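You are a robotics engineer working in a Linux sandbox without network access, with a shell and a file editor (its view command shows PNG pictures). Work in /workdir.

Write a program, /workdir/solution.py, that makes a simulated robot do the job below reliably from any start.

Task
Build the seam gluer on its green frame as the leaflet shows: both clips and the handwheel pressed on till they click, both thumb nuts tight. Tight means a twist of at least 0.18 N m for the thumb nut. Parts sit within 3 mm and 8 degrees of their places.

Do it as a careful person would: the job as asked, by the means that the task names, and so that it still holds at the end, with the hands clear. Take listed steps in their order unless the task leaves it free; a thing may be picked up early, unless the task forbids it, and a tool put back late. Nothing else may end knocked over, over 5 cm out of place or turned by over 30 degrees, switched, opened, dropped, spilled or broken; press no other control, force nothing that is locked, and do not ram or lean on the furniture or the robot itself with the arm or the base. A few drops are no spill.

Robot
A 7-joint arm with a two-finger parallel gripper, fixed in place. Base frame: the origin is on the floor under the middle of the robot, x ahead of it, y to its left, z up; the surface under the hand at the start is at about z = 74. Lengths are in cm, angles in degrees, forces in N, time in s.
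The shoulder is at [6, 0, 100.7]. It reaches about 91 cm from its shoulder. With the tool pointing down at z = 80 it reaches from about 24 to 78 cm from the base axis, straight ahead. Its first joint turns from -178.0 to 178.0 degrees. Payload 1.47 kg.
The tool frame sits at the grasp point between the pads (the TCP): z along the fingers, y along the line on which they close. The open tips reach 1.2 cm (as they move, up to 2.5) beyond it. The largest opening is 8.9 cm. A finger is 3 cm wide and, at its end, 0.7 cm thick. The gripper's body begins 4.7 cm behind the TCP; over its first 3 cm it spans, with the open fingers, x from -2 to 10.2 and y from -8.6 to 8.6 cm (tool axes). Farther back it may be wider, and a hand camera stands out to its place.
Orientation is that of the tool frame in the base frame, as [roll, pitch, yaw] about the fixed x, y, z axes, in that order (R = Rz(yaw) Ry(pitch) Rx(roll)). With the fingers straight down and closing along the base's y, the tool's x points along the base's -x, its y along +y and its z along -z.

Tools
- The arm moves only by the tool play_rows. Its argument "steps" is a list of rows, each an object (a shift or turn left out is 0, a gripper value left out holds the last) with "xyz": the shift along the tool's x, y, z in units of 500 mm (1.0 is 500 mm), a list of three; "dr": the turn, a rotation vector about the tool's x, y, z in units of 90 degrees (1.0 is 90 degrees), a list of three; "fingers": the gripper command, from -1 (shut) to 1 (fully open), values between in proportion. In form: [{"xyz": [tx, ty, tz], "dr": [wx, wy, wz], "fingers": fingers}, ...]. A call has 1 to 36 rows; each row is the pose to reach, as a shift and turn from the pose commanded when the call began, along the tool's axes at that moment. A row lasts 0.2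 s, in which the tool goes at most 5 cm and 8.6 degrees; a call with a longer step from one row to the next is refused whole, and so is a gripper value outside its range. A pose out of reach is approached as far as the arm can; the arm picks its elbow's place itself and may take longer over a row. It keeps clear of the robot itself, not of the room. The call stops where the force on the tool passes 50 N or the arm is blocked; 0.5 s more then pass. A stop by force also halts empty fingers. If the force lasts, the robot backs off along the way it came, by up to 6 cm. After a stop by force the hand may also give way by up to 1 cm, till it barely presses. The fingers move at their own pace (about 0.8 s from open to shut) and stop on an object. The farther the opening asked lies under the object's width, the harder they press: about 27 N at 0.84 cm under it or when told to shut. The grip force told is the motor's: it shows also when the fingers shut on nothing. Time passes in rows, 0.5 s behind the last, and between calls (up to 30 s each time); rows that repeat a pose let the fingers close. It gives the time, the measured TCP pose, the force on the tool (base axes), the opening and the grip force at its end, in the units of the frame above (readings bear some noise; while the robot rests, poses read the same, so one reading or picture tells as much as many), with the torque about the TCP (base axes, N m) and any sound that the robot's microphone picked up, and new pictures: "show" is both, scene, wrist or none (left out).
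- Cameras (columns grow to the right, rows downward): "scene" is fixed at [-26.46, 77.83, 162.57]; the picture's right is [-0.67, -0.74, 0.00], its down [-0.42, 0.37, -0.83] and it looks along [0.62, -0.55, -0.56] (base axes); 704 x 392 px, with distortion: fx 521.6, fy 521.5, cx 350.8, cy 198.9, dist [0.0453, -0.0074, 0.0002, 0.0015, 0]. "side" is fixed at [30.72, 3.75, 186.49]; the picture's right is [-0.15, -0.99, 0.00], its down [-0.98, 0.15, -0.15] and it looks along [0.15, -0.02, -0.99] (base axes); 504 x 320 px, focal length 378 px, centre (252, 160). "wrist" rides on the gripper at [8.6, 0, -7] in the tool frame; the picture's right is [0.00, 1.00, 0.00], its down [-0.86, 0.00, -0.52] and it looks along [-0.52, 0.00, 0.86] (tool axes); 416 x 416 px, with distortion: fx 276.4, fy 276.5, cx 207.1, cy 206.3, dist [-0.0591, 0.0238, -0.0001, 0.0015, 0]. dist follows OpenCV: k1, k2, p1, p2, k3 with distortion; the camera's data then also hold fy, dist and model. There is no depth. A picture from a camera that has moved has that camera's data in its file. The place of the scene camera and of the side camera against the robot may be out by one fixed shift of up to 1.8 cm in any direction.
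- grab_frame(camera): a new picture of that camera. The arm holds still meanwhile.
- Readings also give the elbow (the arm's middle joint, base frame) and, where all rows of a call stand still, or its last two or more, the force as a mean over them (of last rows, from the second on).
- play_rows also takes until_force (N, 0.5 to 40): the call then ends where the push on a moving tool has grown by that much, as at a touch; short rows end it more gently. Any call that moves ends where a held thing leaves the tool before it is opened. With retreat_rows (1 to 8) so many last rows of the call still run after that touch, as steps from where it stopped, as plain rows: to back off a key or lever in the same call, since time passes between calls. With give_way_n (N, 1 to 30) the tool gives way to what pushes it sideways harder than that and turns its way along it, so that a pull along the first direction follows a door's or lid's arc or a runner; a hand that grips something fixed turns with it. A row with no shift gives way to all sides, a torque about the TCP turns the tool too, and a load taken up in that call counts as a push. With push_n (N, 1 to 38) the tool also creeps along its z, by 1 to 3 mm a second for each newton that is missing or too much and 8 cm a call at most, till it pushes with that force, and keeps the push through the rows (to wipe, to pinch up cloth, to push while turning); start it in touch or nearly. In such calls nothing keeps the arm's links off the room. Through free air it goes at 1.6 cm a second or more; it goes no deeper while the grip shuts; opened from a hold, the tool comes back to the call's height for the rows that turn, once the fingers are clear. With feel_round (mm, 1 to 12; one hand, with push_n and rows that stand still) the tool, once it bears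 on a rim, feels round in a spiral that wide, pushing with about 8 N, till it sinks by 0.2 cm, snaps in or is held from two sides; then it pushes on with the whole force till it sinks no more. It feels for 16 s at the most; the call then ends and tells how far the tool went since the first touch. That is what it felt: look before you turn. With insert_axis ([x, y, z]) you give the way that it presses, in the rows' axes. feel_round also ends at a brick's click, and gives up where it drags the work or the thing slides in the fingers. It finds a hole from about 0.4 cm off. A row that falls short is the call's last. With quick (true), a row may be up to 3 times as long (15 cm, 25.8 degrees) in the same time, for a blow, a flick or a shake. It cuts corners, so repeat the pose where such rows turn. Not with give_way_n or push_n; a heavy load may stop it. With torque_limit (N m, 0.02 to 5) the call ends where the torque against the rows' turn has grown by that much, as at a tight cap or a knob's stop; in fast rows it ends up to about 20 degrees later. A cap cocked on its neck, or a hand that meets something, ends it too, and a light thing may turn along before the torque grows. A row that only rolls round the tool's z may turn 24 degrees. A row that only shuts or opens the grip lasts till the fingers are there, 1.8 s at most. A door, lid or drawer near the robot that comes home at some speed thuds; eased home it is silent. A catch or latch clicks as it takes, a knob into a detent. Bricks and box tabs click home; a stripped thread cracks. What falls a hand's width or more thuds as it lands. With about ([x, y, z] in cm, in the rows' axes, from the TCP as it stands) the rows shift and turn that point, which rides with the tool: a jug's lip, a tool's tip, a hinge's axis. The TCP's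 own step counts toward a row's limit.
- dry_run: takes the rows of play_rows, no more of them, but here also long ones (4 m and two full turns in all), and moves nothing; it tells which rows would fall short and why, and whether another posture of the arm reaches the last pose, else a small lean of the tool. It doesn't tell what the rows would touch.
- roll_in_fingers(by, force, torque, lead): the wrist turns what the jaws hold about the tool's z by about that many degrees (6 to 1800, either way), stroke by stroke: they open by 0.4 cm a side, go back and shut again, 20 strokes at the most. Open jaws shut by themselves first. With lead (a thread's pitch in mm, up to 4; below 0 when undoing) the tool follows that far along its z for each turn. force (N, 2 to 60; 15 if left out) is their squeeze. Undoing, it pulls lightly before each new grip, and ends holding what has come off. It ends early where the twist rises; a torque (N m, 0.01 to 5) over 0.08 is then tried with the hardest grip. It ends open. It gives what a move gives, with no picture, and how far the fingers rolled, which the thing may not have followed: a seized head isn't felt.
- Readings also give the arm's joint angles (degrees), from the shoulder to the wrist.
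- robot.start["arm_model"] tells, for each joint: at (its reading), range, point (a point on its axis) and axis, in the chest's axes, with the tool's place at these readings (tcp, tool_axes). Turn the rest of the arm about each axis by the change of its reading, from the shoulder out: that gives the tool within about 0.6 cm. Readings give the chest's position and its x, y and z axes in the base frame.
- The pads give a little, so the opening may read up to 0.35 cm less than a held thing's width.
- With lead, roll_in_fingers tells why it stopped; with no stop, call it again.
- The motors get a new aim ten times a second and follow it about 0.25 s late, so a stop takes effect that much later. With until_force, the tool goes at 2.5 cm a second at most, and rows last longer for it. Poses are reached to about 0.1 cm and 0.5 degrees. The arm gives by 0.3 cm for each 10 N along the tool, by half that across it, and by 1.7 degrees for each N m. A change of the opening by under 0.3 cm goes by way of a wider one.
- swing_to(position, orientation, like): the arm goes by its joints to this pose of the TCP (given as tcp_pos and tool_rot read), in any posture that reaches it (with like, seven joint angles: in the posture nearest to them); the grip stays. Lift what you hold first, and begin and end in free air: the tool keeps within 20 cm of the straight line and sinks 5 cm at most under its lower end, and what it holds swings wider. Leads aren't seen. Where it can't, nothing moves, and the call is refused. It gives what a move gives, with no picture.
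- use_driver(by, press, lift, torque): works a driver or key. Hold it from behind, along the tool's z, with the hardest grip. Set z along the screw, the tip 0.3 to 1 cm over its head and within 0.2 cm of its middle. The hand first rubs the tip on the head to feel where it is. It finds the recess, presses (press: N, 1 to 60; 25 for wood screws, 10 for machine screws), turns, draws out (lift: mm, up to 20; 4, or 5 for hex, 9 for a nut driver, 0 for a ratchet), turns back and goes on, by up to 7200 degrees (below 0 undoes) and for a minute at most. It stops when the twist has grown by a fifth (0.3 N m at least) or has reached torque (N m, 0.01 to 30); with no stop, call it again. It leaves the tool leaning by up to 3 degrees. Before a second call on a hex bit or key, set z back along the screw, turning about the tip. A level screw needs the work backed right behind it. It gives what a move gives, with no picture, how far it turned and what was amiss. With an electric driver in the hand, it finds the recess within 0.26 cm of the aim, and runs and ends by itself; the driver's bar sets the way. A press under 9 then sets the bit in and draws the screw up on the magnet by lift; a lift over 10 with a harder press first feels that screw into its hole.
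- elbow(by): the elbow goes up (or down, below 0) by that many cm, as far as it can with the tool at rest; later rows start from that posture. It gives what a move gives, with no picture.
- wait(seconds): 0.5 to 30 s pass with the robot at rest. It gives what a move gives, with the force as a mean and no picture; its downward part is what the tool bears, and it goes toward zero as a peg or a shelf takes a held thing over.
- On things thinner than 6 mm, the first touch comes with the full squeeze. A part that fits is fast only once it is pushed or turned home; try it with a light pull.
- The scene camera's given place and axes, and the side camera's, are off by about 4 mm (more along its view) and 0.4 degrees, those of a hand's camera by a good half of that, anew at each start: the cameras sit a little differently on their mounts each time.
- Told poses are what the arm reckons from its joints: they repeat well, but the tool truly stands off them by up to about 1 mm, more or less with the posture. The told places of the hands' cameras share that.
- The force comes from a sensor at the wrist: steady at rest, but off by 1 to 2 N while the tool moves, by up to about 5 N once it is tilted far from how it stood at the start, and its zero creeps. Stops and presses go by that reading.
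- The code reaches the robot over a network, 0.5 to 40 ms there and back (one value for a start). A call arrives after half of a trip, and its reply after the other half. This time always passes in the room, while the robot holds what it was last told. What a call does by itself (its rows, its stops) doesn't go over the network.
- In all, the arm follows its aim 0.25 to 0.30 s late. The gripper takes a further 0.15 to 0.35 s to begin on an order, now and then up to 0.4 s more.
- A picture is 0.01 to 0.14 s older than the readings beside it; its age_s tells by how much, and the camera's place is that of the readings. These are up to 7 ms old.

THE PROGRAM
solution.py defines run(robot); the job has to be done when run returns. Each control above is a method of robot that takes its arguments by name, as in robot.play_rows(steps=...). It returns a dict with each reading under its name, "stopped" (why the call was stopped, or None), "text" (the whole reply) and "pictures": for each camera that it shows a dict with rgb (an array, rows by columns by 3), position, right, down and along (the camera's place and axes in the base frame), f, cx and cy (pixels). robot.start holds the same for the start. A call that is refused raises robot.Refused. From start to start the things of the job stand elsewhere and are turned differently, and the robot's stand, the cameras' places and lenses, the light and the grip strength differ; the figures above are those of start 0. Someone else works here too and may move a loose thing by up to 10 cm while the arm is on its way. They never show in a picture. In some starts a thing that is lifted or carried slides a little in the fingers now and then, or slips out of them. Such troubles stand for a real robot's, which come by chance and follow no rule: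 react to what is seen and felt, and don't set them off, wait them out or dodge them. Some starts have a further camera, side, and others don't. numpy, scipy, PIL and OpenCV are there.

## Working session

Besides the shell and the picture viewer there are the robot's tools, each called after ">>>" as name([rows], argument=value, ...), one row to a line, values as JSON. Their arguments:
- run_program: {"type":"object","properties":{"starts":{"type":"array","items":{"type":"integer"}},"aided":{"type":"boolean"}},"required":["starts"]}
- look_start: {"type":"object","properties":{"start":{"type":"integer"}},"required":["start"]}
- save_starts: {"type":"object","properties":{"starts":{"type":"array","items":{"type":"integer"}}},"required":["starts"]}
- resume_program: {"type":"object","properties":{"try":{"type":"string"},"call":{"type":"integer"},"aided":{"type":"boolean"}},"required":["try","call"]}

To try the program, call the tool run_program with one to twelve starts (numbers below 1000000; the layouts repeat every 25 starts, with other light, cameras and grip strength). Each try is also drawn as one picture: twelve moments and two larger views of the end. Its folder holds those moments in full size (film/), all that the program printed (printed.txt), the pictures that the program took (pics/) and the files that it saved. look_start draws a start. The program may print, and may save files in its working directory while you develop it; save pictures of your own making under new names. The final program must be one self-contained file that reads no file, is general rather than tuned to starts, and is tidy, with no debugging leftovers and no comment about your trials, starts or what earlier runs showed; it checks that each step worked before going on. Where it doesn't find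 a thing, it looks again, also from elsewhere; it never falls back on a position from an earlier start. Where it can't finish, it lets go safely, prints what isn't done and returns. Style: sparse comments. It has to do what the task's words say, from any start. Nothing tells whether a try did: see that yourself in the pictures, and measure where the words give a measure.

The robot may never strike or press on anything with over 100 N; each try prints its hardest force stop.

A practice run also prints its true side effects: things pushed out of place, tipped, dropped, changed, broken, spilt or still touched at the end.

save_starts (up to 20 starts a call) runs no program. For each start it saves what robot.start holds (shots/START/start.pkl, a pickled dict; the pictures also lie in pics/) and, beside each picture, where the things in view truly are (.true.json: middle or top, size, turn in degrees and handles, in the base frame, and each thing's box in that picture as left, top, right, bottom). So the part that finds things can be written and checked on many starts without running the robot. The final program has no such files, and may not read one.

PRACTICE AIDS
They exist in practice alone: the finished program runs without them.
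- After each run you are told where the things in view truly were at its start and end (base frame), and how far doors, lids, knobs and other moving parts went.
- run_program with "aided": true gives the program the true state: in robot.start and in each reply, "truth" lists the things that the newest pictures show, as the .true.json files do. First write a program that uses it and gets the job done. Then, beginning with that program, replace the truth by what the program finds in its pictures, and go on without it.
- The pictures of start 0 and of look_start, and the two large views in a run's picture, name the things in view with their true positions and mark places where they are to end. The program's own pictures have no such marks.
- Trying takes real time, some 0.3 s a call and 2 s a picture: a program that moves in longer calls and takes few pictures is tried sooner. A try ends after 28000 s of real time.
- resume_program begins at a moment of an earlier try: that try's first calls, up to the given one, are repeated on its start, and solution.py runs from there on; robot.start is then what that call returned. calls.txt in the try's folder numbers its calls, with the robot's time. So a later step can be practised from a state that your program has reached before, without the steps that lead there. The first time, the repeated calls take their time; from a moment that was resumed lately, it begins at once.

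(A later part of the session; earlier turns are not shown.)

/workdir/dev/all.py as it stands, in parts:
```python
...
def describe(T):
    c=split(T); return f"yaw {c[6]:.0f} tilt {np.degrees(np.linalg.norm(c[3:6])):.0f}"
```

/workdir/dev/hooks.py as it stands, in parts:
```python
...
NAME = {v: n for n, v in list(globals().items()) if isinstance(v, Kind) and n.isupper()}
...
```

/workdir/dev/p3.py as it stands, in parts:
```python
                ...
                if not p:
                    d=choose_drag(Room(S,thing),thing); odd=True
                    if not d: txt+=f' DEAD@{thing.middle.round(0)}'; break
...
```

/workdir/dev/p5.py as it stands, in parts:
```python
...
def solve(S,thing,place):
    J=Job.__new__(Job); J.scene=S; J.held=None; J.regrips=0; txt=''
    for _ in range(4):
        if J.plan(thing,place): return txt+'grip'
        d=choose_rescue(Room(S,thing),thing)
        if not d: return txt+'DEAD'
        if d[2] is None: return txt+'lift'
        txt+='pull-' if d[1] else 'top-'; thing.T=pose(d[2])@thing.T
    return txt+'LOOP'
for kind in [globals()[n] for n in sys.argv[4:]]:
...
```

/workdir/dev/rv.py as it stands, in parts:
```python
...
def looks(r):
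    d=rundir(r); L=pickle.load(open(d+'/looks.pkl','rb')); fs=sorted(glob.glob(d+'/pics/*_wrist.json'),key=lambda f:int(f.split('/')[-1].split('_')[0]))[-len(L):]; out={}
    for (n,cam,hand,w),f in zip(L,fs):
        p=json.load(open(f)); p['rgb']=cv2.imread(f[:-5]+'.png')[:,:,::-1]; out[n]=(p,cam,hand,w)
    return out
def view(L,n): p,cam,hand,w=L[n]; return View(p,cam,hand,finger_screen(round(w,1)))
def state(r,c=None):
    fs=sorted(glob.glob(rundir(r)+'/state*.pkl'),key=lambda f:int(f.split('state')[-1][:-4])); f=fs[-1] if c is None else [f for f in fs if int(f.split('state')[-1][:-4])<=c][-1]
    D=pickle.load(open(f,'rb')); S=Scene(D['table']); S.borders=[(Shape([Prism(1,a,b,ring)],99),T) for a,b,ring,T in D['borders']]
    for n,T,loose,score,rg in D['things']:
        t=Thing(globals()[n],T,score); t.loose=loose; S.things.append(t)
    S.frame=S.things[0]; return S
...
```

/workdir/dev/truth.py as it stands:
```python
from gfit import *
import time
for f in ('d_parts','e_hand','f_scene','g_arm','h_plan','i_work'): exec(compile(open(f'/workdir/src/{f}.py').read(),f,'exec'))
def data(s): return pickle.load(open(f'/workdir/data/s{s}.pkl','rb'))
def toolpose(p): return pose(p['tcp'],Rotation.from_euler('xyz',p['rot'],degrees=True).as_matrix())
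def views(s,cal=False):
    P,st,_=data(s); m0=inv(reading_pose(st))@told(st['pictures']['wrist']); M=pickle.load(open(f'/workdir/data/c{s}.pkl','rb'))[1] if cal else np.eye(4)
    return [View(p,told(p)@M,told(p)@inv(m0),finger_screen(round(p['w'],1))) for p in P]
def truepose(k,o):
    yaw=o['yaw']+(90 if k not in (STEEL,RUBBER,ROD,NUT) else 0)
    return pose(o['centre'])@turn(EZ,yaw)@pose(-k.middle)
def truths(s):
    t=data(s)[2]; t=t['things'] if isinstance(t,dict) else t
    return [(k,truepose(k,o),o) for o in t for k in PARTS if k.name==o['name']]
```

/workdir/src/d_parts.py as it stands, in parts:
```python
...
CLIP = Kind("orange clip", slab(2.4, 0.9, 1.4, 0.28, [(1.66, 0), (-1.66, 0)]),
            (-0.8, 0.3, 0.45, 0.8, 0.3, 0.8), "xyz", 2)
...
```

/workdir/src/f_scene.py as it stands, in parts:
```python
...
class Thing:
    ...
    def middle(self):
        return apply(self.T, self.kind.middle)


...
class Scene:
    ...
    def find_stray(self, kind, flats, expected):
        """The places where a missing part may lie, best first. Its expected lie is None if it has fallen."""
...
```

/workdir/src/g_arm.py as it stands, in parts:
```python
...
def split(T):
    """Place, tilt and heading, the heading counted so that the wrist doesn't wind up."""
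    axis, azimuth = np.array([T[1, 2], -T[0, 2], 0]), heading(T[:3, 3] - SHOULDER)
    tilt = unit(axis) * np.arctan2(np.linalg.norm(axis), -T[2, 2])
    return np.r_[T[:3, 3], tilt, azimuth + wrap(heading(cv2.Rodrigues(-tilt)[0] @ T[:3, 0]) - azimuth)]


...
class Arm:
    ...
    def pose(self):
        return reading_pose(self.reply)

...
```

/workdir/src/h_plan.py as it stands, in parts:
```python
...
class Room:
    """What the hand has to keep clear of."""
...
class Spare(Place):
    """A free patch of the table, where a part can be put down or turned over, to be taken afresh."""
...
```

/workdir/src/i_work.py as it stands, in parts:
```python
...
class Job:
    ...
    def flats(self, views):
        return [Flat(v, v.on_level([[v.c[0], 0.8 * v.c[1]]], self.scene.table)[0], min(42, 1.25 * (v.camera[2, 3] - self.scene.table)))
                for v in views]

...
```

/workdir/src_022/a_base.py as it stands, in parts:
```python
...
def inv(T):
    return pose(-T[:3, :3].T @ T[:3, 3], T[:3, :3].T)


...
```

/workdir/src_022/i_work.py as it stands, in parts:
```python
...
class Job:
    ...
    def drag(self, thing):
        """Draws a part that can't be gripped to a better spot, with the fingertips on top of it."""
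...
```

```bash
cd /workdir/dev; cat build.py hooks.py stress.py sm.sh st.sh rv.py v1.py ed.py
```

```text
import sys,glob,pickle
# build.py final | dev [stop=KIND] [resume=run:call] [extra=file]
src=''.join(open(f).read() for f in sorted(glob.glob('/workdir/src/*.py')))
o=dict(a.split('=') for a in sys.argv[2:])
if sys.argv[1]=='dev':
    R=None
    if 'resume' in o:
        r,c=o['resume'].split(':'); R=(int(c),open(glob.glob(f'/workdir/runs/{r}*/state{c}.pkl')[0],'rb').read())
    src+=f"\nRESUME = {R!r}\nSTOP = {o.get('stop')!r}\n"+(open(o['extra']).read() if 'extra' in o else '')+open('/workdir/dev/hooks.py').read()
open('/workdir/solution.py','w').write(src); compile(src,'s','exec')


# ================= development hooks
import pickle, traceback, os, time, re
np.set_printoptions(precision=2, suppress=True, linewidth=200)
NAME = {v: n for n, v in list(globals().items()) if isinstance(v, Kind) and n.isupper()}
STATE = dict(calls=0, looks=[], job=None, t0=time.time(), rt=0)
def log(*a):
    with open('log.txt', 'a') as f: print(*a, file=f)
def rel(T):
    j = STATE['job']
    F = j.scene.frame.T if j.scene.frame else np.eye(4)
    U = inv(F) @ T
    return f"{U[:3, 3]} r{np.degrees(rotvec(U)).round(1)}"
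def hand(T):
    j = STATE['job']; F = j.scene.frame.T if j.scene.frame else np.eye(4); c = split(T)
    return f"{(inv(F) @ T)[:3, 3]} yaw {c[6]:.1f} tilt {np.degrees(c[3:5]).round(1)}"
def err(kind, T):
    tr = STATE.get('truth')
    if not tr: return ''
    tr = tr['things'] if isinstance(tr, dict) else tr
    c = [np.array(o['centre']) - apply(T, kind.middle) for o in tr if o['name'] == kind.name]
    return f"T-E {min(c, key=np.linalg.norm)}" if c and min(map(np.linalg.norm, c)) < 4 else ''
class Spy:
    def __init__(self, r): self.r = r
    def __getattr__(self, n):
        f = getattr(self.r, n)
        if n in ('start', 'Refused'): return f
        def g(**k):
            t = time.time(); x = f(**k); STATE['rt'] += time.time() - t
            if n == 'grab_frame': STATE['truth'] = x.get('truth')
            return x
        return g
def wrap_(cls, name, after=None, before=None):
    f = getattr(cls, name)
    def g(self, *a, **k):
        if before: before(self, *a, **k)
        r = f(self, *a, **k)
        if after: after(self, r, *a, **k)
        return r
    setattr(cls, name, g)
def _call(self, r, name, **k):
    STATE['calls'] += 1; R = self.reply
    if time.time() - STATE['t0'] > globals().get('LIMIT', 3600): raise SystemExit
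    opts = {a: b for a, b in k.items() if a != 'steps'}
    extra = ' | '.join(l for l in R['text'].split('\n') if not re.match(r'\s*(time_s|tcp_pos|tool_rot|contact_force|ft_torque|gripper_width|grip_force|joint angles|joints allow|mean force|elbow|chest)', l))
    log(f"   #{STATE['calls']} t{R['time_s']:.0f} {name[:4]} {len(k.get('steps', ()))} {opts or ''} -> {hand(self.pose)} F{np.array(R['contact_force']).round(1)} w{R['gripper_width']:.2f} q{np.round(R['joint angles']).astype(int)[[2,4,5,6]]} {extra[:500].replace('the force on the tool changed by as much as was asked; the commanded pose now lies on the row', '').replace('s line, as far along as the tool got', '')}")
wrap_(Arm, 'call', _call)
def _look(self, v):
    STATE['calls'] += 1; v.number = STATE['calls']
    STATE['looks'].append((v.number, v.camera, v.hand, self.width)); log(f"   #{v.number} look")
    pickle.dump(STATE['looks'], open('looks.pkl', 'wb'))
wrap_(Arm, 'look', _look)
def things(j): return [(NAME[t.kind], t.T, t.loose, t.score, 0) for t in j.scene.things]
def _mount(self, kind, seat, *a, **k):
    log(f"== MOUNT {NAME[kind]} {seat} after call {STATE['calls']} real {time.time() - STATE['t0']:.0f} robot {STATE['rt']:.0f}")
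    pickle.dump(dict(things=things(self), borders=[(s.prisms[0].lo, s.prisms[0].hi, s.prisms[0].rings[0], T) for s, T in self.scene.borders],
                     table=self.scene.table, mount=self.arm.mount, correction=self.arm.correction), open(f"state{STATE['calls']}.pkl", 'wb'))
def _after(self, r, kind, *a):
    if self.arm.robot.start.get('truth') is None: return
    if kind in LATCHING: self.arm.look()
    tr = STATE.get('truth') or []; tr = tr['things'] if isinstance(tr, dict) else tr; out = []
    for k, seats, *_ in STEPS:
        for o in tr:
            if o['name'] == k.name:
                d = min((apply(inv(self.scene.frame.T), o['centre']) - k.middle - s for s in seats), key=np.linalg.norm)
                if 0.22 < np.linalg.norm(d) < 5: out.append(f"{NAME[k]} {d}")
    if out: log('  OFF', *out)
wrap_(Job, 'mount', _after, _mount)
wrap_(Job, 'survey', lambda self, r: log('SURVEY frame', self.scene.frame.T[:3, 3], 'corr', self.arm.correction[:3, 3], [(round(heading(T[:3, 0])), s.low[:2], round(float(s.high[1]), 1)) for s, T in self.scene.borders], '\n' + '\n'.join(f"     {NAME[t.kind]} {t.middle} {t.score:.2f}" for t in self.scene.things)))
wrap_(Job, 'plan', lambda self, p, thing, place: log(f"  plan {NAME[thing.kind]} at {thing.middle} NONE") if p is None else log(f"  plan {NAME[thing.kind]} at {thing.middle} cost {p.cost:.1f} pick {hand(p.at)} w{p.width:.2f} G{p.grip[:3, 3]} put {hand(p.goal @ p.grip)} drop {p.drop:.1f}", 'direct' if p.place is place else 'STAGE'))
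wrap_(Scene, 'confirm', lambda self, t, thing, views: log('  confirm', 'LOST' if t is None else f"{t.score:.2f} moved {t.middle - thing.middle} {angle(t.T, thing.T):.1f} {err(t.kind, t.T)}"))
def _held(self, view): STATE['g'] = self.grip
def _held2(self, r, view):
    k = self.held.kind; a, b, slid, firm = self.debug; m = lambda g: apply(inv(g), k.middle); T = view.hand @ inv(self.grip)
    log(f"  held {a:.2f} slid {m(self.grip) - m(STATE['g'])} {angle(self.grip, STATE['g']):.1f} | firm {m(inv(firm) @ view.hand) - m(STATE['g'])} | loose {b:.2f} {m(inv(slid) @ view.hand) - m(STATE['g'])} {angle(slid, firm):.1f} {err(k, T)}")
wrap_(Job, 'see_held', _held2, _held)
wrap_(Job, 'line_up', lambda self, r, plan: log(f"  aim -> tool {hand(r[0])} drop {r[1]:.1f}"))
def _as0(self, *a): self.debug = None
wrap_(Scene, 'astray', lambda self, r, thing, views: log("  inspect", 'hidden' if self.debug is None else f"{'ASTRAY' if r is not None else 'ok'} {self.debug[0]:.2f} free {self.debug[1]:.2f} {(self.debug[2] - thing.T)[:3, 3]} {angle(thing.kind.nearest_twin(self.debug[2], thing.T), thing.T):.1f}", err(thing.kind, thing.T)), _as0)
wrap_(Scene, 'find_stray', lambda self, r, kind, flats, fallen: log('  stray', *[f'{rel(t.T)} {t.score:.2f} {err(kind, t.T)};' for t in r[:2]]))
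wrap_(Job, 'rescue', before=lambda self, thing: log('  DRAG', NAME[thing.kind]))
_cr = choose_rescue
def choose_rescue(room, thing):
    w = _cr(room, thing); log('  rescue', w and f'{hand(w[0])} open {w[1]:.1f} by {w[2]}'); return w
wrap_(Job, 'look_for', before=lambda self, kind, *a, **k: log('  LOOK FOR', NAME[kind]))
_Mishap = Mishap.__init__
def _mi(self, *a): log('  MISHAP', *a); _Mishap(self, *a)
Mishap.__init__ = _mi
_init = Job.__init__
def _ji(self, robot): _init(self, robot); STATE['job'] = self
Job.__init__ = _ji
_run = run
def run(robot):
    if RESUME:
        S = pickle.loads(RESUME[1]); STATE['calls'] = RESUME[0] - 1
        def survey(self):
            self.arm.mount, self.arm.correction, self.scene.table = S['mount'], S['correction'], S['table']
            self.scene.borders = [(Shape([Prism(1, a, b, ring)], 99), T) for a, b, ring, T in S['borders']]
            for n, T, loose, score, regrips in S['things']:
                t = Thing(globals()[n], T, score); t.loose = loose; self.scene.things.append(t)
            self.scene.frame = self.scene.things[0]
        Job.survey = survey
        robot.start.setdefault('pictures', {})
        if 'wrist' not in robot.start['pictures']: robot.start['pictures']['wrist'] = robot.grab_frame(camera='wrist')['pictures']['wrist']; STATE['calls'] += 1
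        done = {}
        for n, T, loose, *_ in S['things']: done[n] = done.get(n, 0) + (not loose)
        m = Job.mount
        def mount(self, kind, *a, **k):
            if done.get(NAME[kind], 0) > 0: done[NAME[kind]] -= 1; return
            return m(self, kind, *a, **k)
        Job.mount = mount
    if STOP:
        m2 = Job.mount
        def mount2(self, kind, *a, **k):
            if NAME[kind] == STOP: _mount(self, kind, *a); raise SystemExit
            return m2(self, kind, *a, **k)
        Job.mount = mount2
    t0 = time.time()
    try: _run(Spy(robot))
    except SystemExit: pass
    except Exception: log(traceback.format_exc()); print(traceback.format_exc()[-600:])
    log(f"END real {time.time() - t0:.0f}s robot {STATE['rt']:.0f} cpu {time.process_time():.0f}")

# ---- development only: lets go of parts in mid-carry
import time as _t
_SP = dict(rng=None, done=set(), t0=_t.time())
P_DROP = {}
_line_up = Job.line_up
def _stress(self, plan):
    if _SP['rng'] is None: _SP['rng'] = np.random.default_rng(int(abs(self.arm.correction[:3, 3]).sum() * 1e5) + SEED)
    rng, key = _SP['rng'], plan.place.T.tobytes()
    if _t.time() - _SP['t0'] > LIMIT: raise SystemExit
    if isinstance(plan.place, Seat) and key not in _SP['done']:
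        _SP['done'].add(key)
        if rng.random() < P_DROP.get(plan.place.kind, P_ANY):
            room, goal = self.room(), plan.place.lookout @ plan.goal @ self.grip
            poses = [self.arm.aim]
            for g in (room.aloft(self.arm.aim, 5), room.aloft(goal, 5), goal): poses += line(poses[-1], g, 4.0)
            k = int(rng.integers(1, max(len(poses) - 1, 2)))
            log('  INJECT at', hand(poses[k]))
            if k > 1: self.arm.follow(poses[1:k])
            self.arm.follow((poses[k:] + [poses[-1]] * 4)[:4], min(self.arm.width + 1.5, 8.8)); self.arm.fingers(0)
            raise Mishap('injected drop')
    return _line_up(self, plan)
Job.line_up = _stress
#!/bin/bash
# sm.sh rundir-prefix [from] : short log
for d in /workdir/runs/$1*; do echo "##### $d"
sed -n "/${2:-MOUNT}/,\$p" $d/log.txt | grep -v "^  File\|^    [a-zA-Z~^]\|^ *[~^]" | sed 's/  */ /g; s/\[ /[/g; s/ \]/]/g' | python -c "
import sys,re
prev=None
for l in sys.stdin:
    l=l.rstrip()
    if re.match(r' #\d+ look',l): continue
    if l.startswith(' plan'): prev=l; continue
    if l.startswith(' #'):
        if not re.search('heard|stopped|roll|push_n|reach',l): continue
        l=re.sub(r\"'insert_axis': \[.*?\]| q\[.*?\]| tilt \[.*?\]\",'',l)
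    if prev and not l.startswith(' confirm'): print(re.sub(r' G\[.*? put \[.*?\]',' put',prev)[:170]); prev=None
    print(l[:${3:-210}])
"; done
#!/bin/bash
# st.sh run [from] [n] : only mounts with trouble
bash /workdir/dev/sm.sh $1 "${2:-MOUNT}" ${4:-175} | grep -v "aim ->\|inspect ok\|roll 0\|row [0-9]*: '$" | python -c "
import sys,re
B=re.split(r'(?m)^(?===)',sys.stdin.read())
for b in B:
    if re.search('MISHAP|DRAG|STAGE|ASTRAY|LOOK|OFF(?! NUT)|END',b):
        b=re.sub(r' \| firm .*? \| loose',' loose',b); b=re.sub(r'pick \[.*?\] ','',b); b=re.sub(r'(stray .*?;).*',r'\1',b)
        print('\n'.join(b.strip().split('\n')[:${3:-40}]))
"
from all import *
import glob,json
def rundir(r): return glob.glob(f'/workdir/runs/{r}*')[0]
def looks(r):
    d=rundir(r); L=pickle.load(open(d+'/looks.pkl','rb')); fs=sorted(glob.glob(d+'/pics/*_wrist.json'),key=lambda f:int(f.split('/')[-1].split('_')[0]))[-len(L):]; out={}
    for (n,cam,hand,w),f in zip(L,fs):
        p=json.load(open(f)); p['rgb']=cv2.imread(f[:-5]+'.png')[:,:,::-1]; out[n]=(p,cam,hand,w)
    return out
def view(L,n): p,cam,hand,w=L[n]; return View(p,cam,hand,finger_screen(round(w,1)))
def state(r,c=None):
    fs=sorted(glob.glob(rundir(r)+'/state*.pkl'),key=lambda f:int(f.split('state')[-1][:-4])); f=fs[-1] if c is None else [f for f in fs if int(f.split('state')[-1][:-4])<=c][-1]
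    D=pickle.load(open(f,'rb')); S=Scene(D['table']); S.borders=[(Shape([Prism(1,a,b,ring)],99),T) for a,b,ring,T in D['borders']]
    for n,T,loose,score,rg in D['things']:
        t=Thing(globals()[n],T,score); t.loose=loose; S.things.append(t)
    S.frame=S.things[0]; return S
def rp(S,p,r=(0,0,0)): return S.frame.T@nudge(pose(p),np.r_[0,0,0,np.radians(r)])
from rv import *
import sys
ims=[]; C={}
for a in sys.argv[1:]:
    if '_' in a: L=C.setdefault(a,looks(a)); continue
    ims.append(L[int(a)][0]['rgb'][:,:,::-1])
mont(ims,3,'../out/m.png')
def edit(f,*pairs):
    f=('/workdir/src/' if '/' not in f else '')+f; s=open(f).read()
    for a,b in pairs:
        if isinstance(a,tuple):
            i=s.index(a[0]); j=s.index(a[1],i) if a[1] else len(s); s=s[:i]+b+s[j:]
        else:
            assert s.count(a)==1,(f,a,s.count(a)); s=s.replace(a,b)
    open(f,'w').write(s)
```

```bash
cd /workdir/dev; export OMP_NUM_THREADS=1; cat p3.py; cat all.py; ls ../runs | tail -12; sed -i 's/choose_drag/choose_rescue/g' p3.py p4.py; grep -n "choose_rescue" p3.py p4.py
```

```text
from v8 import *
seed=int(sys.argv[1]); rng=np.random.default_rng(seed)
for s in map(int,sys.argv[2:]):
    S,V=scene(s); Tf=S.frame.T
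    for t in S.things:
        if t.loose:
            if seed and t.kind not in (STEEL,RUBBER,ROD,WHEEL,PLATE,FEED,PAN): t.T=pose(t.middle)@turn(EZ,rng.uniform(0,360))@pose(-t.middle)@t.T
            g=S.grounded(t.kind,t.T,height=0.45 if t.kind.round!=1 or t.kind is WHEEL else 0.1); t.T=S.above_table(t.kind,t.T if g is None else g)
    J=Job.__new__(Job); J.scene=S; J.held=None; out=[]; t00=time.time()
    for kind,seats,mouth,drop in STEPS:
        for seat in seats:
            place=Seat(kind,Tf@shift(*seat),mouth+1-seat[2],drop); J.regrips=0
            if not S.loose(kind): out.append(NAME[kind]+' LACK'); continue
            thing=min(S.loose(kind),key=lambda t:gap(t.T,place.T)); txt=NAME[kind][:3]; odd=False
            for _ in range(5):
                p=J.plan(thing,place)
                if not p:
                    d=choose_drag(Room(S,thing),thing); odd=True
                    if not d: txt+=f' DEAD@{thing.middle.round(0)}'; break
                    txt+=f' drag@{thing.middle[:2].round(0)}{d[2][:2].round(0)}o{d[1]:.0f}/{describe(d[0]).split()[-1]}'; thing.T=pose(d[2])@thing.T; continue
                tilt=int(describe(p.at).split()[-1]); odd|=tilt>24 or p.place is not place or kind is WHEEL
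                txt+=f' {p.cost:.0f}/{tilt}'+('' if p.place is place else '>')+(f'/{describe(p.goal@p.grip).split()[-1]}' if kind is WHEEL else ''); thing.T=p.goal; J.regrips+=1
                if p.place is place: break
            thing.T=place.T; thing.loose=False
            if odd: out.append(txt)
    print(s,Tf[:2,3].round(0),f'{time.time()-t00:.0f}s',', '.join(out),flush=True)
from truth import *
NAME={v:n for n,v in list(globals().items()) if isinstance(v,Kind) and n.isupper()}
def describe(T):
    c=split(T); return f"yaw {c[6]:.0f} tilt {np.degrees(np.linalg.norm(c[3:6])):.0f}"
018_start6
019_start10
020_start10
021_start10
022_start0
022_start1
022_start2
022_start6
023_start0
023_start1
023_start7
023_start9
p3.py:18:                    d=choose_rescue(Room(S,thing),thing); odd=True
p4.py:22:                d=choose_rescue(Room(S,thing),thing)
```

View /workdir/start0/pics/000_scene.png

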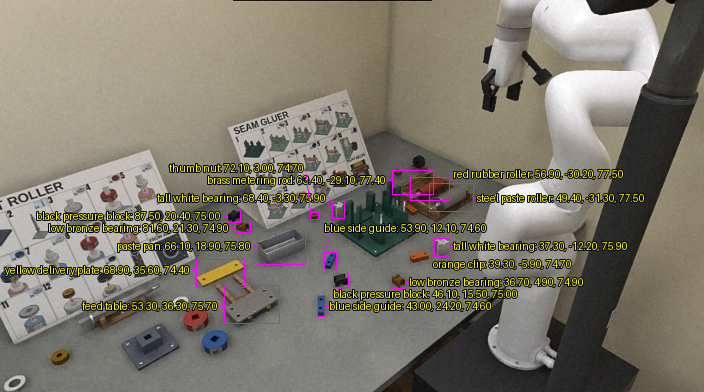

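```bash
cd /workdir/dev; export OMP_NUM_THREADS=1; python - <<'E'
s=open('p3.py').read()
s=s.replace("""                    txt+=f' drag@""","""                    if d[2] is None:
                        txt+=f' pinch@{thing.middle[:2].round(0)}o{d[1]:.1f}/{describe(d[0]).split()[-1]}'; sp=Spare(Room(S,thing),thing); thing.T=pose(np.r_[(sp.T[:3,3]-thing.middle)[:2],0])@thing.T; continue
                    txt+=f' drag@""")
open('p3.py','w').write(s)
E
(timeout 550 python p3.py 0 0 1 2 3 4 5 > o1 2>&1 &) ; timeout 550 python p3.py 0 6 7 8 9 10 11 > o2 2>&1; sleep 20; cat o1 o2
```

```text
0 [57. -7.] 45s LOW pinch@[82. 21.]o4.5/40 3/0, BLO drag@[88. 20.][-13.   0.]o0/45 2/6, CLIP LACK, WHE 1/22>/0 4/6/6
1 [57. -2.] 21s WHE 6/21/6, NUT 3/30
2 [57. -2.] 20s TAL 6/38, WHE 6/21/6
3 [57. -2.] 26s BLO 6/30, WHE 6/21/6, GUI 0/0> 1/0
4 [57.  3.] 19s CLI 15/38> 1/0, WHE 5/12/6, GUI 14/45> 1/0
5 [57. -7.] 21s WHE 1/22>/0 4/6/6, PLA 14/45> 2/0
6 [57. -7.] 35s BLO 1/13> 1/0, CLI pinch@[ 66. -48.]o5.6/40 1/0, WHE 1/22>/0 4/6/6, GUI 15/45> 1/0
7 [62. -7.] 20s TAL 8/30> 0/0, CLI 7/30, WHE 2/33>/0 4/6/6
8 [57. -7.] 23s WHE 1/22>/0 4/6/6, NUT 8/45
9 [57.  3.] 15s ROD LACK, CLI pinch@[ 79. -38.]o5.8/48 1/0, WHE 5/12/6, NUT 3/30
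10 [57.  3.] 20s WHE 5/12/6, PLA pinch@[71. 47.]o7.1/56 2/0, NUT 7/30
11 [57. -7.] 21s CLI 14/38> 1/0, WHE 1/22>/0 4/6/6, PLA 11/38> 2/0
```

```bash
cd /workdir/dev; export OMP_NUM_THREADS=1; cat > c5.py <<'E'
from rv import *
L=looks('023_start1'); S=state('023_start1',426)
S.things=[t for t in S.things if not (t.kind is CLIP and t.loose and False)]
print([(NAME[t.kind],t.loose,t.middle.round(1)) for t in S.things if t.kind is CLIP])
J=Job.__new__(Job); J.scene=S
V=[view(L,n) for n in (426,428,430)]
t=time.time(); r=S.find_stray(CLIP,J.flats(V),None); print(time.time()-t)
for x in r[:4]: print((inv(S.frame.T)@x.T)[:3,3].round(2),x.score)
E
python c5.py
```

```text
[('CLIP', False, array([57. , -9.2, 86.6]))]
3.587651491165161
[-0.2   6.54 11.62] 0.8360146961434568
```

```bash
cd /workdir/dev; python build.py dev
```

```text
(no output)
```

>>> run_program(starts=[0,6,9,10], aided=true)

```text
start 0: the program ran to its end; ended at 1152 s after 513 calls; force stops 0; side effects: none; picture: runs/024_start0/film.png
truly, at the start (base frame, cm): low bronze bearing middle [36.7, 4.9, 74.9], turned -95.0 degrees; low bronze bearing middle [81.6, 21.3, 74.9], turned -66.0 degrees; tall white bearing middle [37.3, -12.2, 75.9], turned -20.0 degrees; tall white bearing middle [68.4, -3.3, 75.9], turned 4.0 degrees; black pressure block middle [46.1, 15.5, 75.0], turned 158.0 degrees; black pressure block middle [87.5, 20.4, 75.0], turned -162.0 degrees; steel paste roller middle [49.4, -31.3, 77.5], turned 0.0 degrees; red rubber roller middle [56.9, -30.2, 77.5], turned 0.0 degrees; brass metering rod middle [63.4, -29.1, 77.4], turned 0.0 degrees; paste pan middle [66.1, 18.9, 75.8], turned -98.0 degrees; feed table middle [53.3, 36.3, 75.7], turned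 -90.0 degrees; yellow delivery plate middle [68.9, 35.6, 74.4], turned -94.0 degrees; blue side guide middle [43.0, 24.2, 74.6], turned -131.0 degrees; blue side guide middle [53.9, 12.1, 74.6], turned 33.0 degrees; orange clip middle [39.3, -5.9, 74.7], turned 158.0 degrees; thumb nut middle [72.1, 3.0, 74.7], turned 4.0 degrees
truly, at the end (base frame, cm): low bronze bearing middle [57.0, -14.1, 78.9], turned -90.0 degrees; low bronze bearing middle [57.0, 0.7, 78.9], turned 90.0 degrees; tall white bearing middle [57.1, 0.7, 81.7], turned -90.0 degrees; tall white bearing middle [57.1, -14.1, 81.7], turned 90.0 degrees; black pressure block middle [57.0, -14.1, 84.7], turned 90.0 degrees; black pressure block middle [57.0, 0.7, 84.7], turned -90.0 degrees; steel paste roller middle [57.0, -7.9, 79.8], turned 0.0 degrees; red rubber roller middle [57.0, -6.8, 83.6], turned 0.0 degrees; brass metering rod middle [59.8, -5.6, 80.6], turned 0.0 degrees; paste pan middle [57.0, -6.7, 76.8], turned 90.0 degrees; feed table middle [53.3, 36.3, 75.7], turned -90.0 degrees; yellow delivery plate middle [68.9, 35.6, 74.4], turned -94.0 degrees; blue side guide middle [43.0, 24.2, 74.6], turned -131.0 degrees; blue side guide middle [53.9, 12.1, 74.6], turned 33.0 degrees; orange clip middle [57.0, -14.1, 86.5], turned 90.0 degrees; thumb nut middle [72.1, 3.0, 74.7], turned 4.0 degrees
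the grip on the orange clip failed; trying again
the grip on the orange clip failed; trying again
the grip on the orange clip failed; trying again
the grip on the orange clip failed; trying again
the grip on the orange clip failed; trying again
the grip on the orange clip failed; trying again
the grip on the orange clip failed; trying again
the grip on the orange clip failed; trying again
the grip on the orange clip failed; trying again
the grip on the orange clip failed; trying again
the grip on the orange clip failed; trying again
the grip on the orange clip failed; trying again
the grip on the orange clip failed; trying again
the grip on the orange clip failed; trying again
the grip on the orange clip failed; trying again
Stopped: the orange clip couldn't be seated. Not done: orange clip, handwheel, yellow delivery plate, feed table, blue side guide, blue side guide, thumb nut, thumb nut

start 6: the program ran to its end; ended at 1182 s after 448 calls; force stops 0; side effects: none; picture: runs/024_start6/film.png
truly, at the start (base frame, cm): low bronze bearing middle [55.8, 14.8, 74.9], turned -155.0 degrees; low bronze bearing middle [72.3, 13.6, 74.9], turned -34.0 degrees; tall white bearing middle [37.7, 0.6, 75.9], turned -4.0 degrees; tall white bearing middle [71.6, 24.8, 75.9], turned 179.0 degrees; black pressure block middle [48.2, 11.9, 75.0], turned -68.0 degrees; black pressure block middle [77.6, 22.0, 75.0], turned -147.0 degrees; steel paste roller middle [49.4, -31.3, 77.5], turned 0.0 degrees; red rubber roller middle [56.9, -30.2, 77.5], turned 0.0 degrees; brass metering rod middle [63.4, -29.1, 77.4], turned 0.0 degrees; paste pan middle [64.3, 13.2, 75.8], turned 95.0 degrees; feed table middle [40.4, 38.4, 74.3], turned -76.0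 degrees; yellow delivery plate middle [63.2, 29.6, 75.2], turned -89.0 degrees; blue side guide middle [46.0, 27.1, 74.6], turned 144.0 degrees; blue side guide middle [86.0, 32.3, 74.6], turned 140.0 degrees; orange clip middle [66.0, -47.6, 74.7], turned -48.0 degrees; thumb nut middle [76.5, -35.5, 74.7], turned 133.0 degrees
truly, at the end (base frame, cm): low bronze bearing middle [57.0, -14.1, 78.9], turned -90.0 degrees; low bronze bearing middle [57.0, 0.7, 78.9], turned -90.0 degrees; tall white bearing middle [57.0, -14.1, 81.7], turned -90.0 degrees; tall white bearing middle [57.1, 0.7, 81.7], turned 90.0 degrees; black pressure block middle [57.0, -14.1, 84.7], turned -90.0 degrees; black pressure block middle [57.1, 0.7, 84.7], turned -90.0 degrees; steel paste roller middle [57.0, -7.7, 79.8], turned 0.0 degrees; red rubber roller middle [57.1, -6.7, 83.6], turned 0.0 degrees; brass metering rod middle [59.9, -5.6, 80.6], turned 0.0 degrees; paste pan middle [57.1, -6.6, 76.8], turned -90.0 degrees; feed table middle [51.5, -6.8, 81.7], turned 91.0 degrees; yellow delivery plate middle [63.2, -6.7, 81.4], turned 90.0 degrees; blue side guide middle [51.5, -2.3, 82.6], turned 90.0 degrees; blue side guide middle [51.5, -11.1, 82.6], turned 90.0 degrees; orange clip middle [57.0, 0.7, 86.5], turned 90.0 degrees; thumb nut middle [50.1, -2.3, 83.9], turned -157.0 degrees

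start 9: the program ran to its end; ended at 1118 s after 420 calls; force stops 0; side effects: none; picture: runs/024_start9/film.png
truly, at the start (base frame, cm): low bronze bearing middle [29.6, 25.4, 74.9], turned 57.0 degrees; low bronze bearing middle [69.2, 22.9, 74.9], turned 80.0 degrees; tall white bearing middle [36.5, 10.5, 75.9], turned -146.0 degrees; tall white bearing middle [41.9, 38.8, 75.9], turned -39.0 degrees; black pressure block middle [34.2, 39.7, 75.0], turned -177.0 degrees; black pressure block middle [77.7, 35.6, 75.0], turned -58.0 degrees; steel paste roller middle [49.4, -21.3, 77.5], turned 0.0 degrees; red rubber roller middle [56.9, -20.2, 77.5], turned 0.0 degrees; brass metering rod middle [63.4, -19.1, 77.4], turned 0.0 degrees; paste pan middle [71.1, 6.4, 75.8], turned 129.0 degrees; feed table middle [49.4, 40.1, 75.2], turned -81.0 degrees; yellow delivery plate middle [64.3, 36.0, 74.4], turned -90.0 degrees; blue side guide middle [50.4, 19.0, 74.6], turned -89.0 degrees; blue side guide middle [42.5, 24.3, 74.6], turned -117.0 degrees; orange clip middle [73.0, -17.9, 74.7], turned 36.0 degrees; thumb nut middle [82.6, -24.7, 74.7], turned 134.0 degrees
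truly, at the end (base frame, cm): low bronze bearing middle [57.1, 10.7, 78.9], turned 90.0 degrees; low bronze bearing middle [57.0, -4.1, 78.9], turned 91.0 degrees; tall white bearing middle [57.1, -4.1, 81.7], turned -90.0 degrees; tall white bearing middle [57.1, 10.7, 81.7], turned -90.0 degrees; black pressure block middle [57.0, 10.7, 84.7], turned 90.0 degrees; black pressure block middle [57.0, -4.1, 84.7], turned -90.0 degrees; steel paste roller middle [57.0, 2.3, 79.8], turned 0.0 degrees; red rubber roller middle [57.0, 3.3, 83.6], turned 0.0 degrees; brass metering rod middle [59.8, 4.5, 80.6], turned 0.0 degrees; paste pan middle [57.1, 3.3, 76.8], turned 90.0 degrees; feed table middle [51.5, 3.3, 81.7], turned -90.0 degrees; yellow delivery plate middle [63.3, 3.3, 81.4], turned -90.0 degrees; blue side guide middle [51.6, -1.1, 82.6], turned -90.0 degrees; blue side guide middle [51.5, 7.7, 82.6], turned -90.0 degrees; orange clip middle [57.0, -4.1, 86.5], turned 90.0 degrees; thumb nut middle [50.1, 7.7, 83.9], turned 173.0 degrees
the grip on the low bronze bearing failed; trying again
the low bronze bearing isn't where it was; trying again
a move fell short (stopped in row 12: the held thing left the tool; the commanded pose is now the measured one); trying again

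start 10: the program ran to its end; ended at 1100 s after 401 calls; force stops 0; side effects: none; picture: runs/024_start10/film.png
truly, at the start (base frame, cm): low bronze bearing middle [39.2, 34.9, 74.9], turned -79.0 degrees; low bronze bearing middle [34.7, 39.9, 74.9], turned -177.0 degrees; tall white bearing middle [42.7, 11.9, 75.9], turned -23.0 degrees; tall white bearing middle [68.0, 13.8, 75.9], turned -129.0 degrees; black pressure block middle [68.6, 37.2, 75.0], turned 2.0 degrees; black pressure block middle [55.6, 27.6, 75.0], turned 12.0 degrees; steel paste roller middle [49.4, -21.3, 77.5], turned 0.0 degrees; red rubber roller middle [56.9, -20.2, 77.5], turned 0.0 degrees; brass metering rod middle [63.4, -19.1, 77.4], turned 0.0 degrees; paste pan middle [68.1, 26.0, 75.8], turned -94.0 degrees; feed table middle [53.3, 46.3, 75.7], turned -90.0 degrees; yellow delivery plate middle [70.4, 47.3, 74.4], turned -64.0 degrees; blue side guide middle [43.3, 20.0, 74.6], turned 154.0 degrees; blue side guide middle [52.9, 19.3, 74.6], turned 116.0 degrees; orange clip middle [62.7, -7.8, 74.7], turned -56.0 degrees; thumb nut middle [44.9, -7.2, 74.7], turned -133.0 degrees
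truly, at the end (base frame, cm): low bronze bearing middle [57.0, -4.1, 78.9], turned -90.0 degrees; low bronze bearing middle [57.0, 10.7, 78.9], turned 90.0 degrees; tall white bearing middle [57.1, 10.7, 81.7], turned -90.0 degrees; tall white bearing middle [57.1, -4.1, 81.7], turned -90.0 degrees; black pressure block middle [57.0, 10.7, 84.7], turned -90.0 degrees; black pressure block middle [57.1, -4.2, 84.7], turned -90.0 degrees; steel paste roller middle [57.0, 2.3, 79.8], turned 0.0 degrees; red rubber roller middle [57.1, 3.3, 83.6], turned 0.0 degrees; brass metering rod middle [59.8, 4.4, 80.6], turned 0.0 degrees; paste pan middle [57.1, 3.3, 76.8], turned -90.0 degrees; feed table middle [51.5, 3.3, 81.7], turned -91.0 degrees; yellow delivery plate middle [63.3, 3.2, 81.4], turned -90.0 degrees; blue side guide middle [51.5, 7.7, 82.6], turned 90.0 degrees; blue side guide middle [51.5, -1.1, 82.6], turned 90.0 degrees; orange clip middle [57.0, -4.1, 86.5], turned -91.0 degrees; thumb nut middle [50.1, -1.1, 83.9], turned -125.0 degrees
the grip on the yellow delivery plate failed; trying again
the yellow delivery plate isn't where it was; trying again
```

```bash
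cd /workdir/dev; bash st.sh 024_start0 MOUNT 60
```

```text
== MOUNT LOW (0, 7.42, 4.0) after call 63 real 284 robot 166
 confirm 0.70 moved [0. 0.05 -0.08] 0.0 T-E [-0.02 0.04 0.04]
 plan LOW at [81.62 21.26 74.86] NONE
 DRAG LOW
 rescue [24.11 28.25 3.07] yaw -30.0 tilt [-20. -34.6] open 4.5 by None
 LOOK FOR LOW
 stray [5.33 27.18 0.08] r[-1.1 0.5 -65.9] 0.76 T-E [-0.02 -0.01 -0.03];
 stray [5.39 27.19 0.14] r[0.2 -0. -66.5] 0.75 T-E [-0.07 -0.01 -0.09];
 confirm 0.78 moved [-0.05 0.08 -0.14] 0.2 T-E [-0.01 -0.1 0.05]
 plan LOW at [62.31 20.6 74.85] cost 3.0 yaw -66.4 tilt [0. 0.] w1.92 put yaw 0.0 tilt [-0. -0.] drop 0.3 direct
 held 0.67 slid [-0.01 0.03 -0.] 0.3 loose 0.68 [0.04 0.05 -0.06] 0.8 T-E [0.17 -0.03 0.1]
== MOUNT BLOCK (0, 7.42, 9.67) after call 199 real 664 robot 517
 confirm 0.77 moved [-0.05 0.01 -0.01] 179.8 T-E [-0.05 -0.01 0.01]
 plan BLOCK at [87.55 20.41 74.99] NONE
 DRAG BLOCK
 rescue [28.78 27.82 4.37] yaw 94.1 tilt [2.3 -32.9] open 0.0 by [-13. 0. 0.]
 LOOK FOR BLOCK
 stray [30.8 27.09 0.05] r[0.4 -1.8 -76.] 0.79 T-E [-0.05 -0.03 -0.04];
 stray [30.82 27.07 0.04] r[0.8 -1.7 -76.] 0.80 T-E [-0.07 -0.01 -0.04];
 confirm 0.78 moved [-0.03 0.03 -0.05] 1.8 T-E [-0.04 -0.04 0.01]
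 plan BLOCK at [87.74 20.44 74.99] NONE
 DRAG BLOCK
 rescue [28.6 28.33 4.14] yaw 74.0 tilt [-12.4 -43.3] open 0.0 by [-13. 0. 0.]
 LOOK FOR BLOCK
 stray [30.4 26.94 0.96] r[73.4 -62.5 -62.4] 0.65 T-E [-0.05 0. 0.08];
 stray [30.35 26.96 1.1] r[72.6 -64.6 -61.5] 0.63 T-E [-0. -0.03 -0.04];
 confirm 0.72 moved [0.07 -0.02 -0.13] 2.1 T-E [-0.07 -0.01 0.09]
 plan BLOCK at [86.37 20.11 74.91] NONE
 DRAG BLOCK
 rescue [29.25 28.06 4.46] yaw 44.0 tilt [-12.4 -43.3] open 0.0 by [-13. 0. 0.]
 LOOK FOR BLOCK
 stray [17.83 27. 1.] r[73.5 -62.9 -62.5] 0.75 T-E [0.02 -0.07 0.05];
 stray [17.87 26.99 1.01] r[73.3 -62.9 -62.4] 0.74 T-E [-0.02 -0.05 0.04];
 confirm 0.52 moved [-0.04 0.01 -0.05] 0.6 T-E [0.02 -0.06 0.09]
 plan BLOCK at [73.78 20.16 74.91] cost 16.5 yaw 9.5 tilt [5. -29.6] w3.20 put yaw 60.0 tilt [-32.9 19.] drop 0.0 STAGE
 held 0.64 slid [-0.03 -0. 0.03] 0.1 loose 0.64 [-0.09 -0. 0.09] 0.3 T-E [0.09 0.16 0.01]
 LOOK FOR BLOCK
 stray [-20.78 -12.9 0.15] r[0.1 0.1 -30.1] 0.75 T-E [-0. -0.01 -0.14];
 stray [-20.76 -12.94 0.1] r[-0.5 -0.4 -30.4] 0.71 T-E [-0.02 0.02 -0.09];
 confirm 0.65 moved [-0.07 0.06 -0.1] 0.7 T-E [0.05 -0.04 0.01]
 plan BLOCK at [36.15 -19.56 74.99] cost 0.6 yaw -30.1 tilt [-0. 0.] w1.92 put yaw 0.0 tilt [-0. -0.] drop 0.0 direct
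 held 0.62 slid [-0.01 -0.02 0.] 0.0 loose 0.62 [-0.08 -0.04 0.08] 0.4 T-E [0.14 0.02 0.01]
== MOUNT CLIP (0, -7.42, 11.83) after call 323 real 1064 robot 831
 confirm 0.81 moved [-0. -0.03 -0.1] 179.9
 plan CLIP at [55.93 -20.28 74.65] cost 5.6 yaw -99.9 tilt [-0. -0.] w4.80 put yaw -90.0 tilt [-0. -0.] drop 0.0 direct
 MISHAP the grip on the orange clip failed
 confirm 0.87 moved [0. -0.01 -0.04] 0.3 T-E [-0.01 0.01 0.05]
 plan CLIP at [39.31 -5.91 74.65] cost 0.7 yaw 68.4 tilt [-0. -0.] w1.80 put yaw 0.0 tilt [-0. -0.] drop 0.0 direct
 held 0.68 slid [-0.03 0.01 -0.] 0.2 loose 0.69 [0. 0.02 -0.06] 0.1 T-E [0.04 -0.09 0.11]
 #342 t734 play 9 {'until_force': 25} -> [-0.04 -7.45 14.76] yaw 0.0 F[-5.7 1.1 10.9] w1.80 heard: snap
== MOUNT CLIP (0, 7.42, 11.83) after call 346 real 1114 robot 878
 confirm 0.83 moved [-0. 0.05 0.] 0.1
 plan CLIP at [55.93 -20.23 74.65] cost 5.5 yaw -99.8 tilt [-0. -0.] w4.80 put yaw -90.0 tilt [-0. -0.] drop 0.0 direct
 MISHAP the grip on the orange clip failed
 confirm 0.83 moved [-0.02 -0.02 -0.] 0.1
 plan CLIP at [55.92 -20.25 74.65] cost 7.1 yaw -99.9 tilt [5.9 -1.] w4.80 put yaw -90.0 tilt [6. -0.] drop 0.0 direct
 MISHAP the grip on the orange clip failed
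 confirm 0.83 moved [0.04 0.01 -0.] 0.2
 plan CLIP at [55.96 -20.24 74.65] cost 9.7 yaw -99.7 tilt [-0. -0.] w4.80 put yaw 60.0 tilt [0. -0.] drop 0.0 STAGE
 MISHAP the grip on the orange clip failed
 confirm 0.82 moved [-0.02 -0. -0.] 0.0
 plan CLIP at [55.94 -20.25 74.65] cost 11.4 yaw -99.8 tilt [5.9 -1.] w4.80 put yaw 0.0 tilt [-0. 6.] drop 0.0 STAGE
 DRAG CLIP
 rescue [-1.04 -13.57 2.66] yaw -90.0 tilt [0. -0.] open 5.8 by None
 LOOK FOR CLIP
 stray [-1.05 -13.61 0.08] r[0.4 -0.5 -10.2] 0.81 ;
 stray [-1.05 -13.62 0.07] r[-0.1 -0.1 -9.8] 0.70 ;
 confirm 0.83 moved [-0.01 0.02 -0.07] 0.1
 plan CLIP at [55.93 -20.28 74.65] cost 5.6 yaw -99.9 tilt [-0. -0.] w4.80 put yaw -90.0 tilt [-0. -0.] drop 0.0 direct
 MISHAP the grip on the orange clip failed
 confirm 0.83 moved [0.02 0.02 0.] 0.1
 plan CLIP at [55.95 -20.26 74.65] cost 7.1 yaw -99.8 tilt [5.9 -1.] w4.80 put yaw -90.0 tilt [6. -0.] drop 0.0 direct
 MISHAP the grip on the orange clip failed
 confirm 0.83 moved [0.01 0.01 -0.] 0.0
 plan CLIP at [55.95 -20.25 74.65] cost 9.7 yaw -99.8 tilt [-0. -0.] w4.80 put yaw 60.0 tilt [0. -0.] drop 0.0 STAGE
 MISHAP the grip on the orange clip failed
 confirm 0.84 moved [-0.03 -0.02 -0.] 0.0
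 plan CLIP at [55.92 -20.27 74.65] cost 11.4 yaw -99.8 tilt [5.9 -1.] w4.80 put yaw 0.0 tilt [-0. 6.] drop 0.0 STAGE
 DRAG CLIP
 rescue [-1.06 -13.59 2.66] yaw -90.0 tilt [0. -0.] open 5.8 by None
 LOOK FOR CLIP
 stray [-1.05 -13.59 0.07] r[0.8 -0.6 -10.3] 0.81 ;
 stray [-1.06 -13.62 0.06] r[-0.1 -0. -9.7] 0.72 ;
 confirm 0.82 moved [0. 0.04 -0.06] 0.2
 plan CLIP at [55.93 -20.26 74.65] cost 5.6 yaw -99.8 tilt [-0. 0.] w4.80 put yaw -90.0 tilt [-0. -0.] drop 0.0 direct
 MISHAP the grip on the orange clip failed
 confirm 0.83 moved [-0.01 0.02 0.] 0.1
 plan CLIP at [55.92 -20.24 74.65] cost 7.1 yaw -99.7 tilt [5.9 -1.] w4.80 put yaw -90.0 tilt [6. -0.] drop 0.0 direct
 MISHAP the grip on the orange clip failed
 confirm 0.81 moved [0.03 -0.01 0.] 0.2
 plan CLIP at [55.95 -20.25 74.65] cost 9.7 yaw -99.9 tilt [-0. -0.] w4.80 put yaw 60.0 tilt [0. -0.] drop 0.0 STAGE
 MISHAP the grip on the orange clip failed
 confirm 0.83 moved [0. 0. -0.] 0.3
 plan CLIP at [55.95 -20.25 74.65] cost 11.4 yaw -99.7 tilt [5.9 -1.] w4.80 put yaw 0.0 tilt [-0. 6.] drop 0.0 STAGE
 DRAG CLIP
 rescue [-1.03 -13.57 2.66] yaw -90.0 tilt [0. -0.] open 5.8 by None
 LOOK FOR CLIP
 stray [-1.03 -13.58 0.11] r[1.1 -0.8 -10.2] 0.80 ;
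 stray [-1.05 -13.62 0.08] r[-0.2 -0.1 -9.7] 0.73 ;
 confirm 0.83 moved [0.01 0.05 -0.08] 0.2
 plan CLIP at [55.94 -20.25 74.65] cost 5.5 yaw -99.8 tilt [-0. -0.] w4.80 put yaw -90.0 tilt [-0. -0.] drop 0.0 direct
 MISHAP the grip on the orange clip failed
 confirm 0.84 moved [-0.05 0.03 0.] 0.1
 plan CLIP at [55.9 -20.22 74.65] cost 7.0 yaw -99.7 tilt [5.9 -1.] w4.80 put yaw -90.0 tilt [6. -0.] drop 0.0 direct
 MISHAP the grip on the orange clip failed
 confirm 0.83 moved [0.01 -0.05 -0.] 0.1
 plan CLIP at [55.91 -20.27 74.65] cost 9.7 yaw -99.8 tilt [-0. -0.] w4.80 put yaw 60.0 tilt [0. -0.] drop 0.0 STAGE
 MISHAP the grip on the orange clip failed
 confirm 0.84 moved [0.02 0.04 0.] 0.2
 plan CLIP at [55.92 -20.23 74.65] cost 11.4 yaw -99.7 tilt [5.9 -1.] w4.80 put yaw 0.0 tilt [-0. 6.] drop 0.0 STAGE
```

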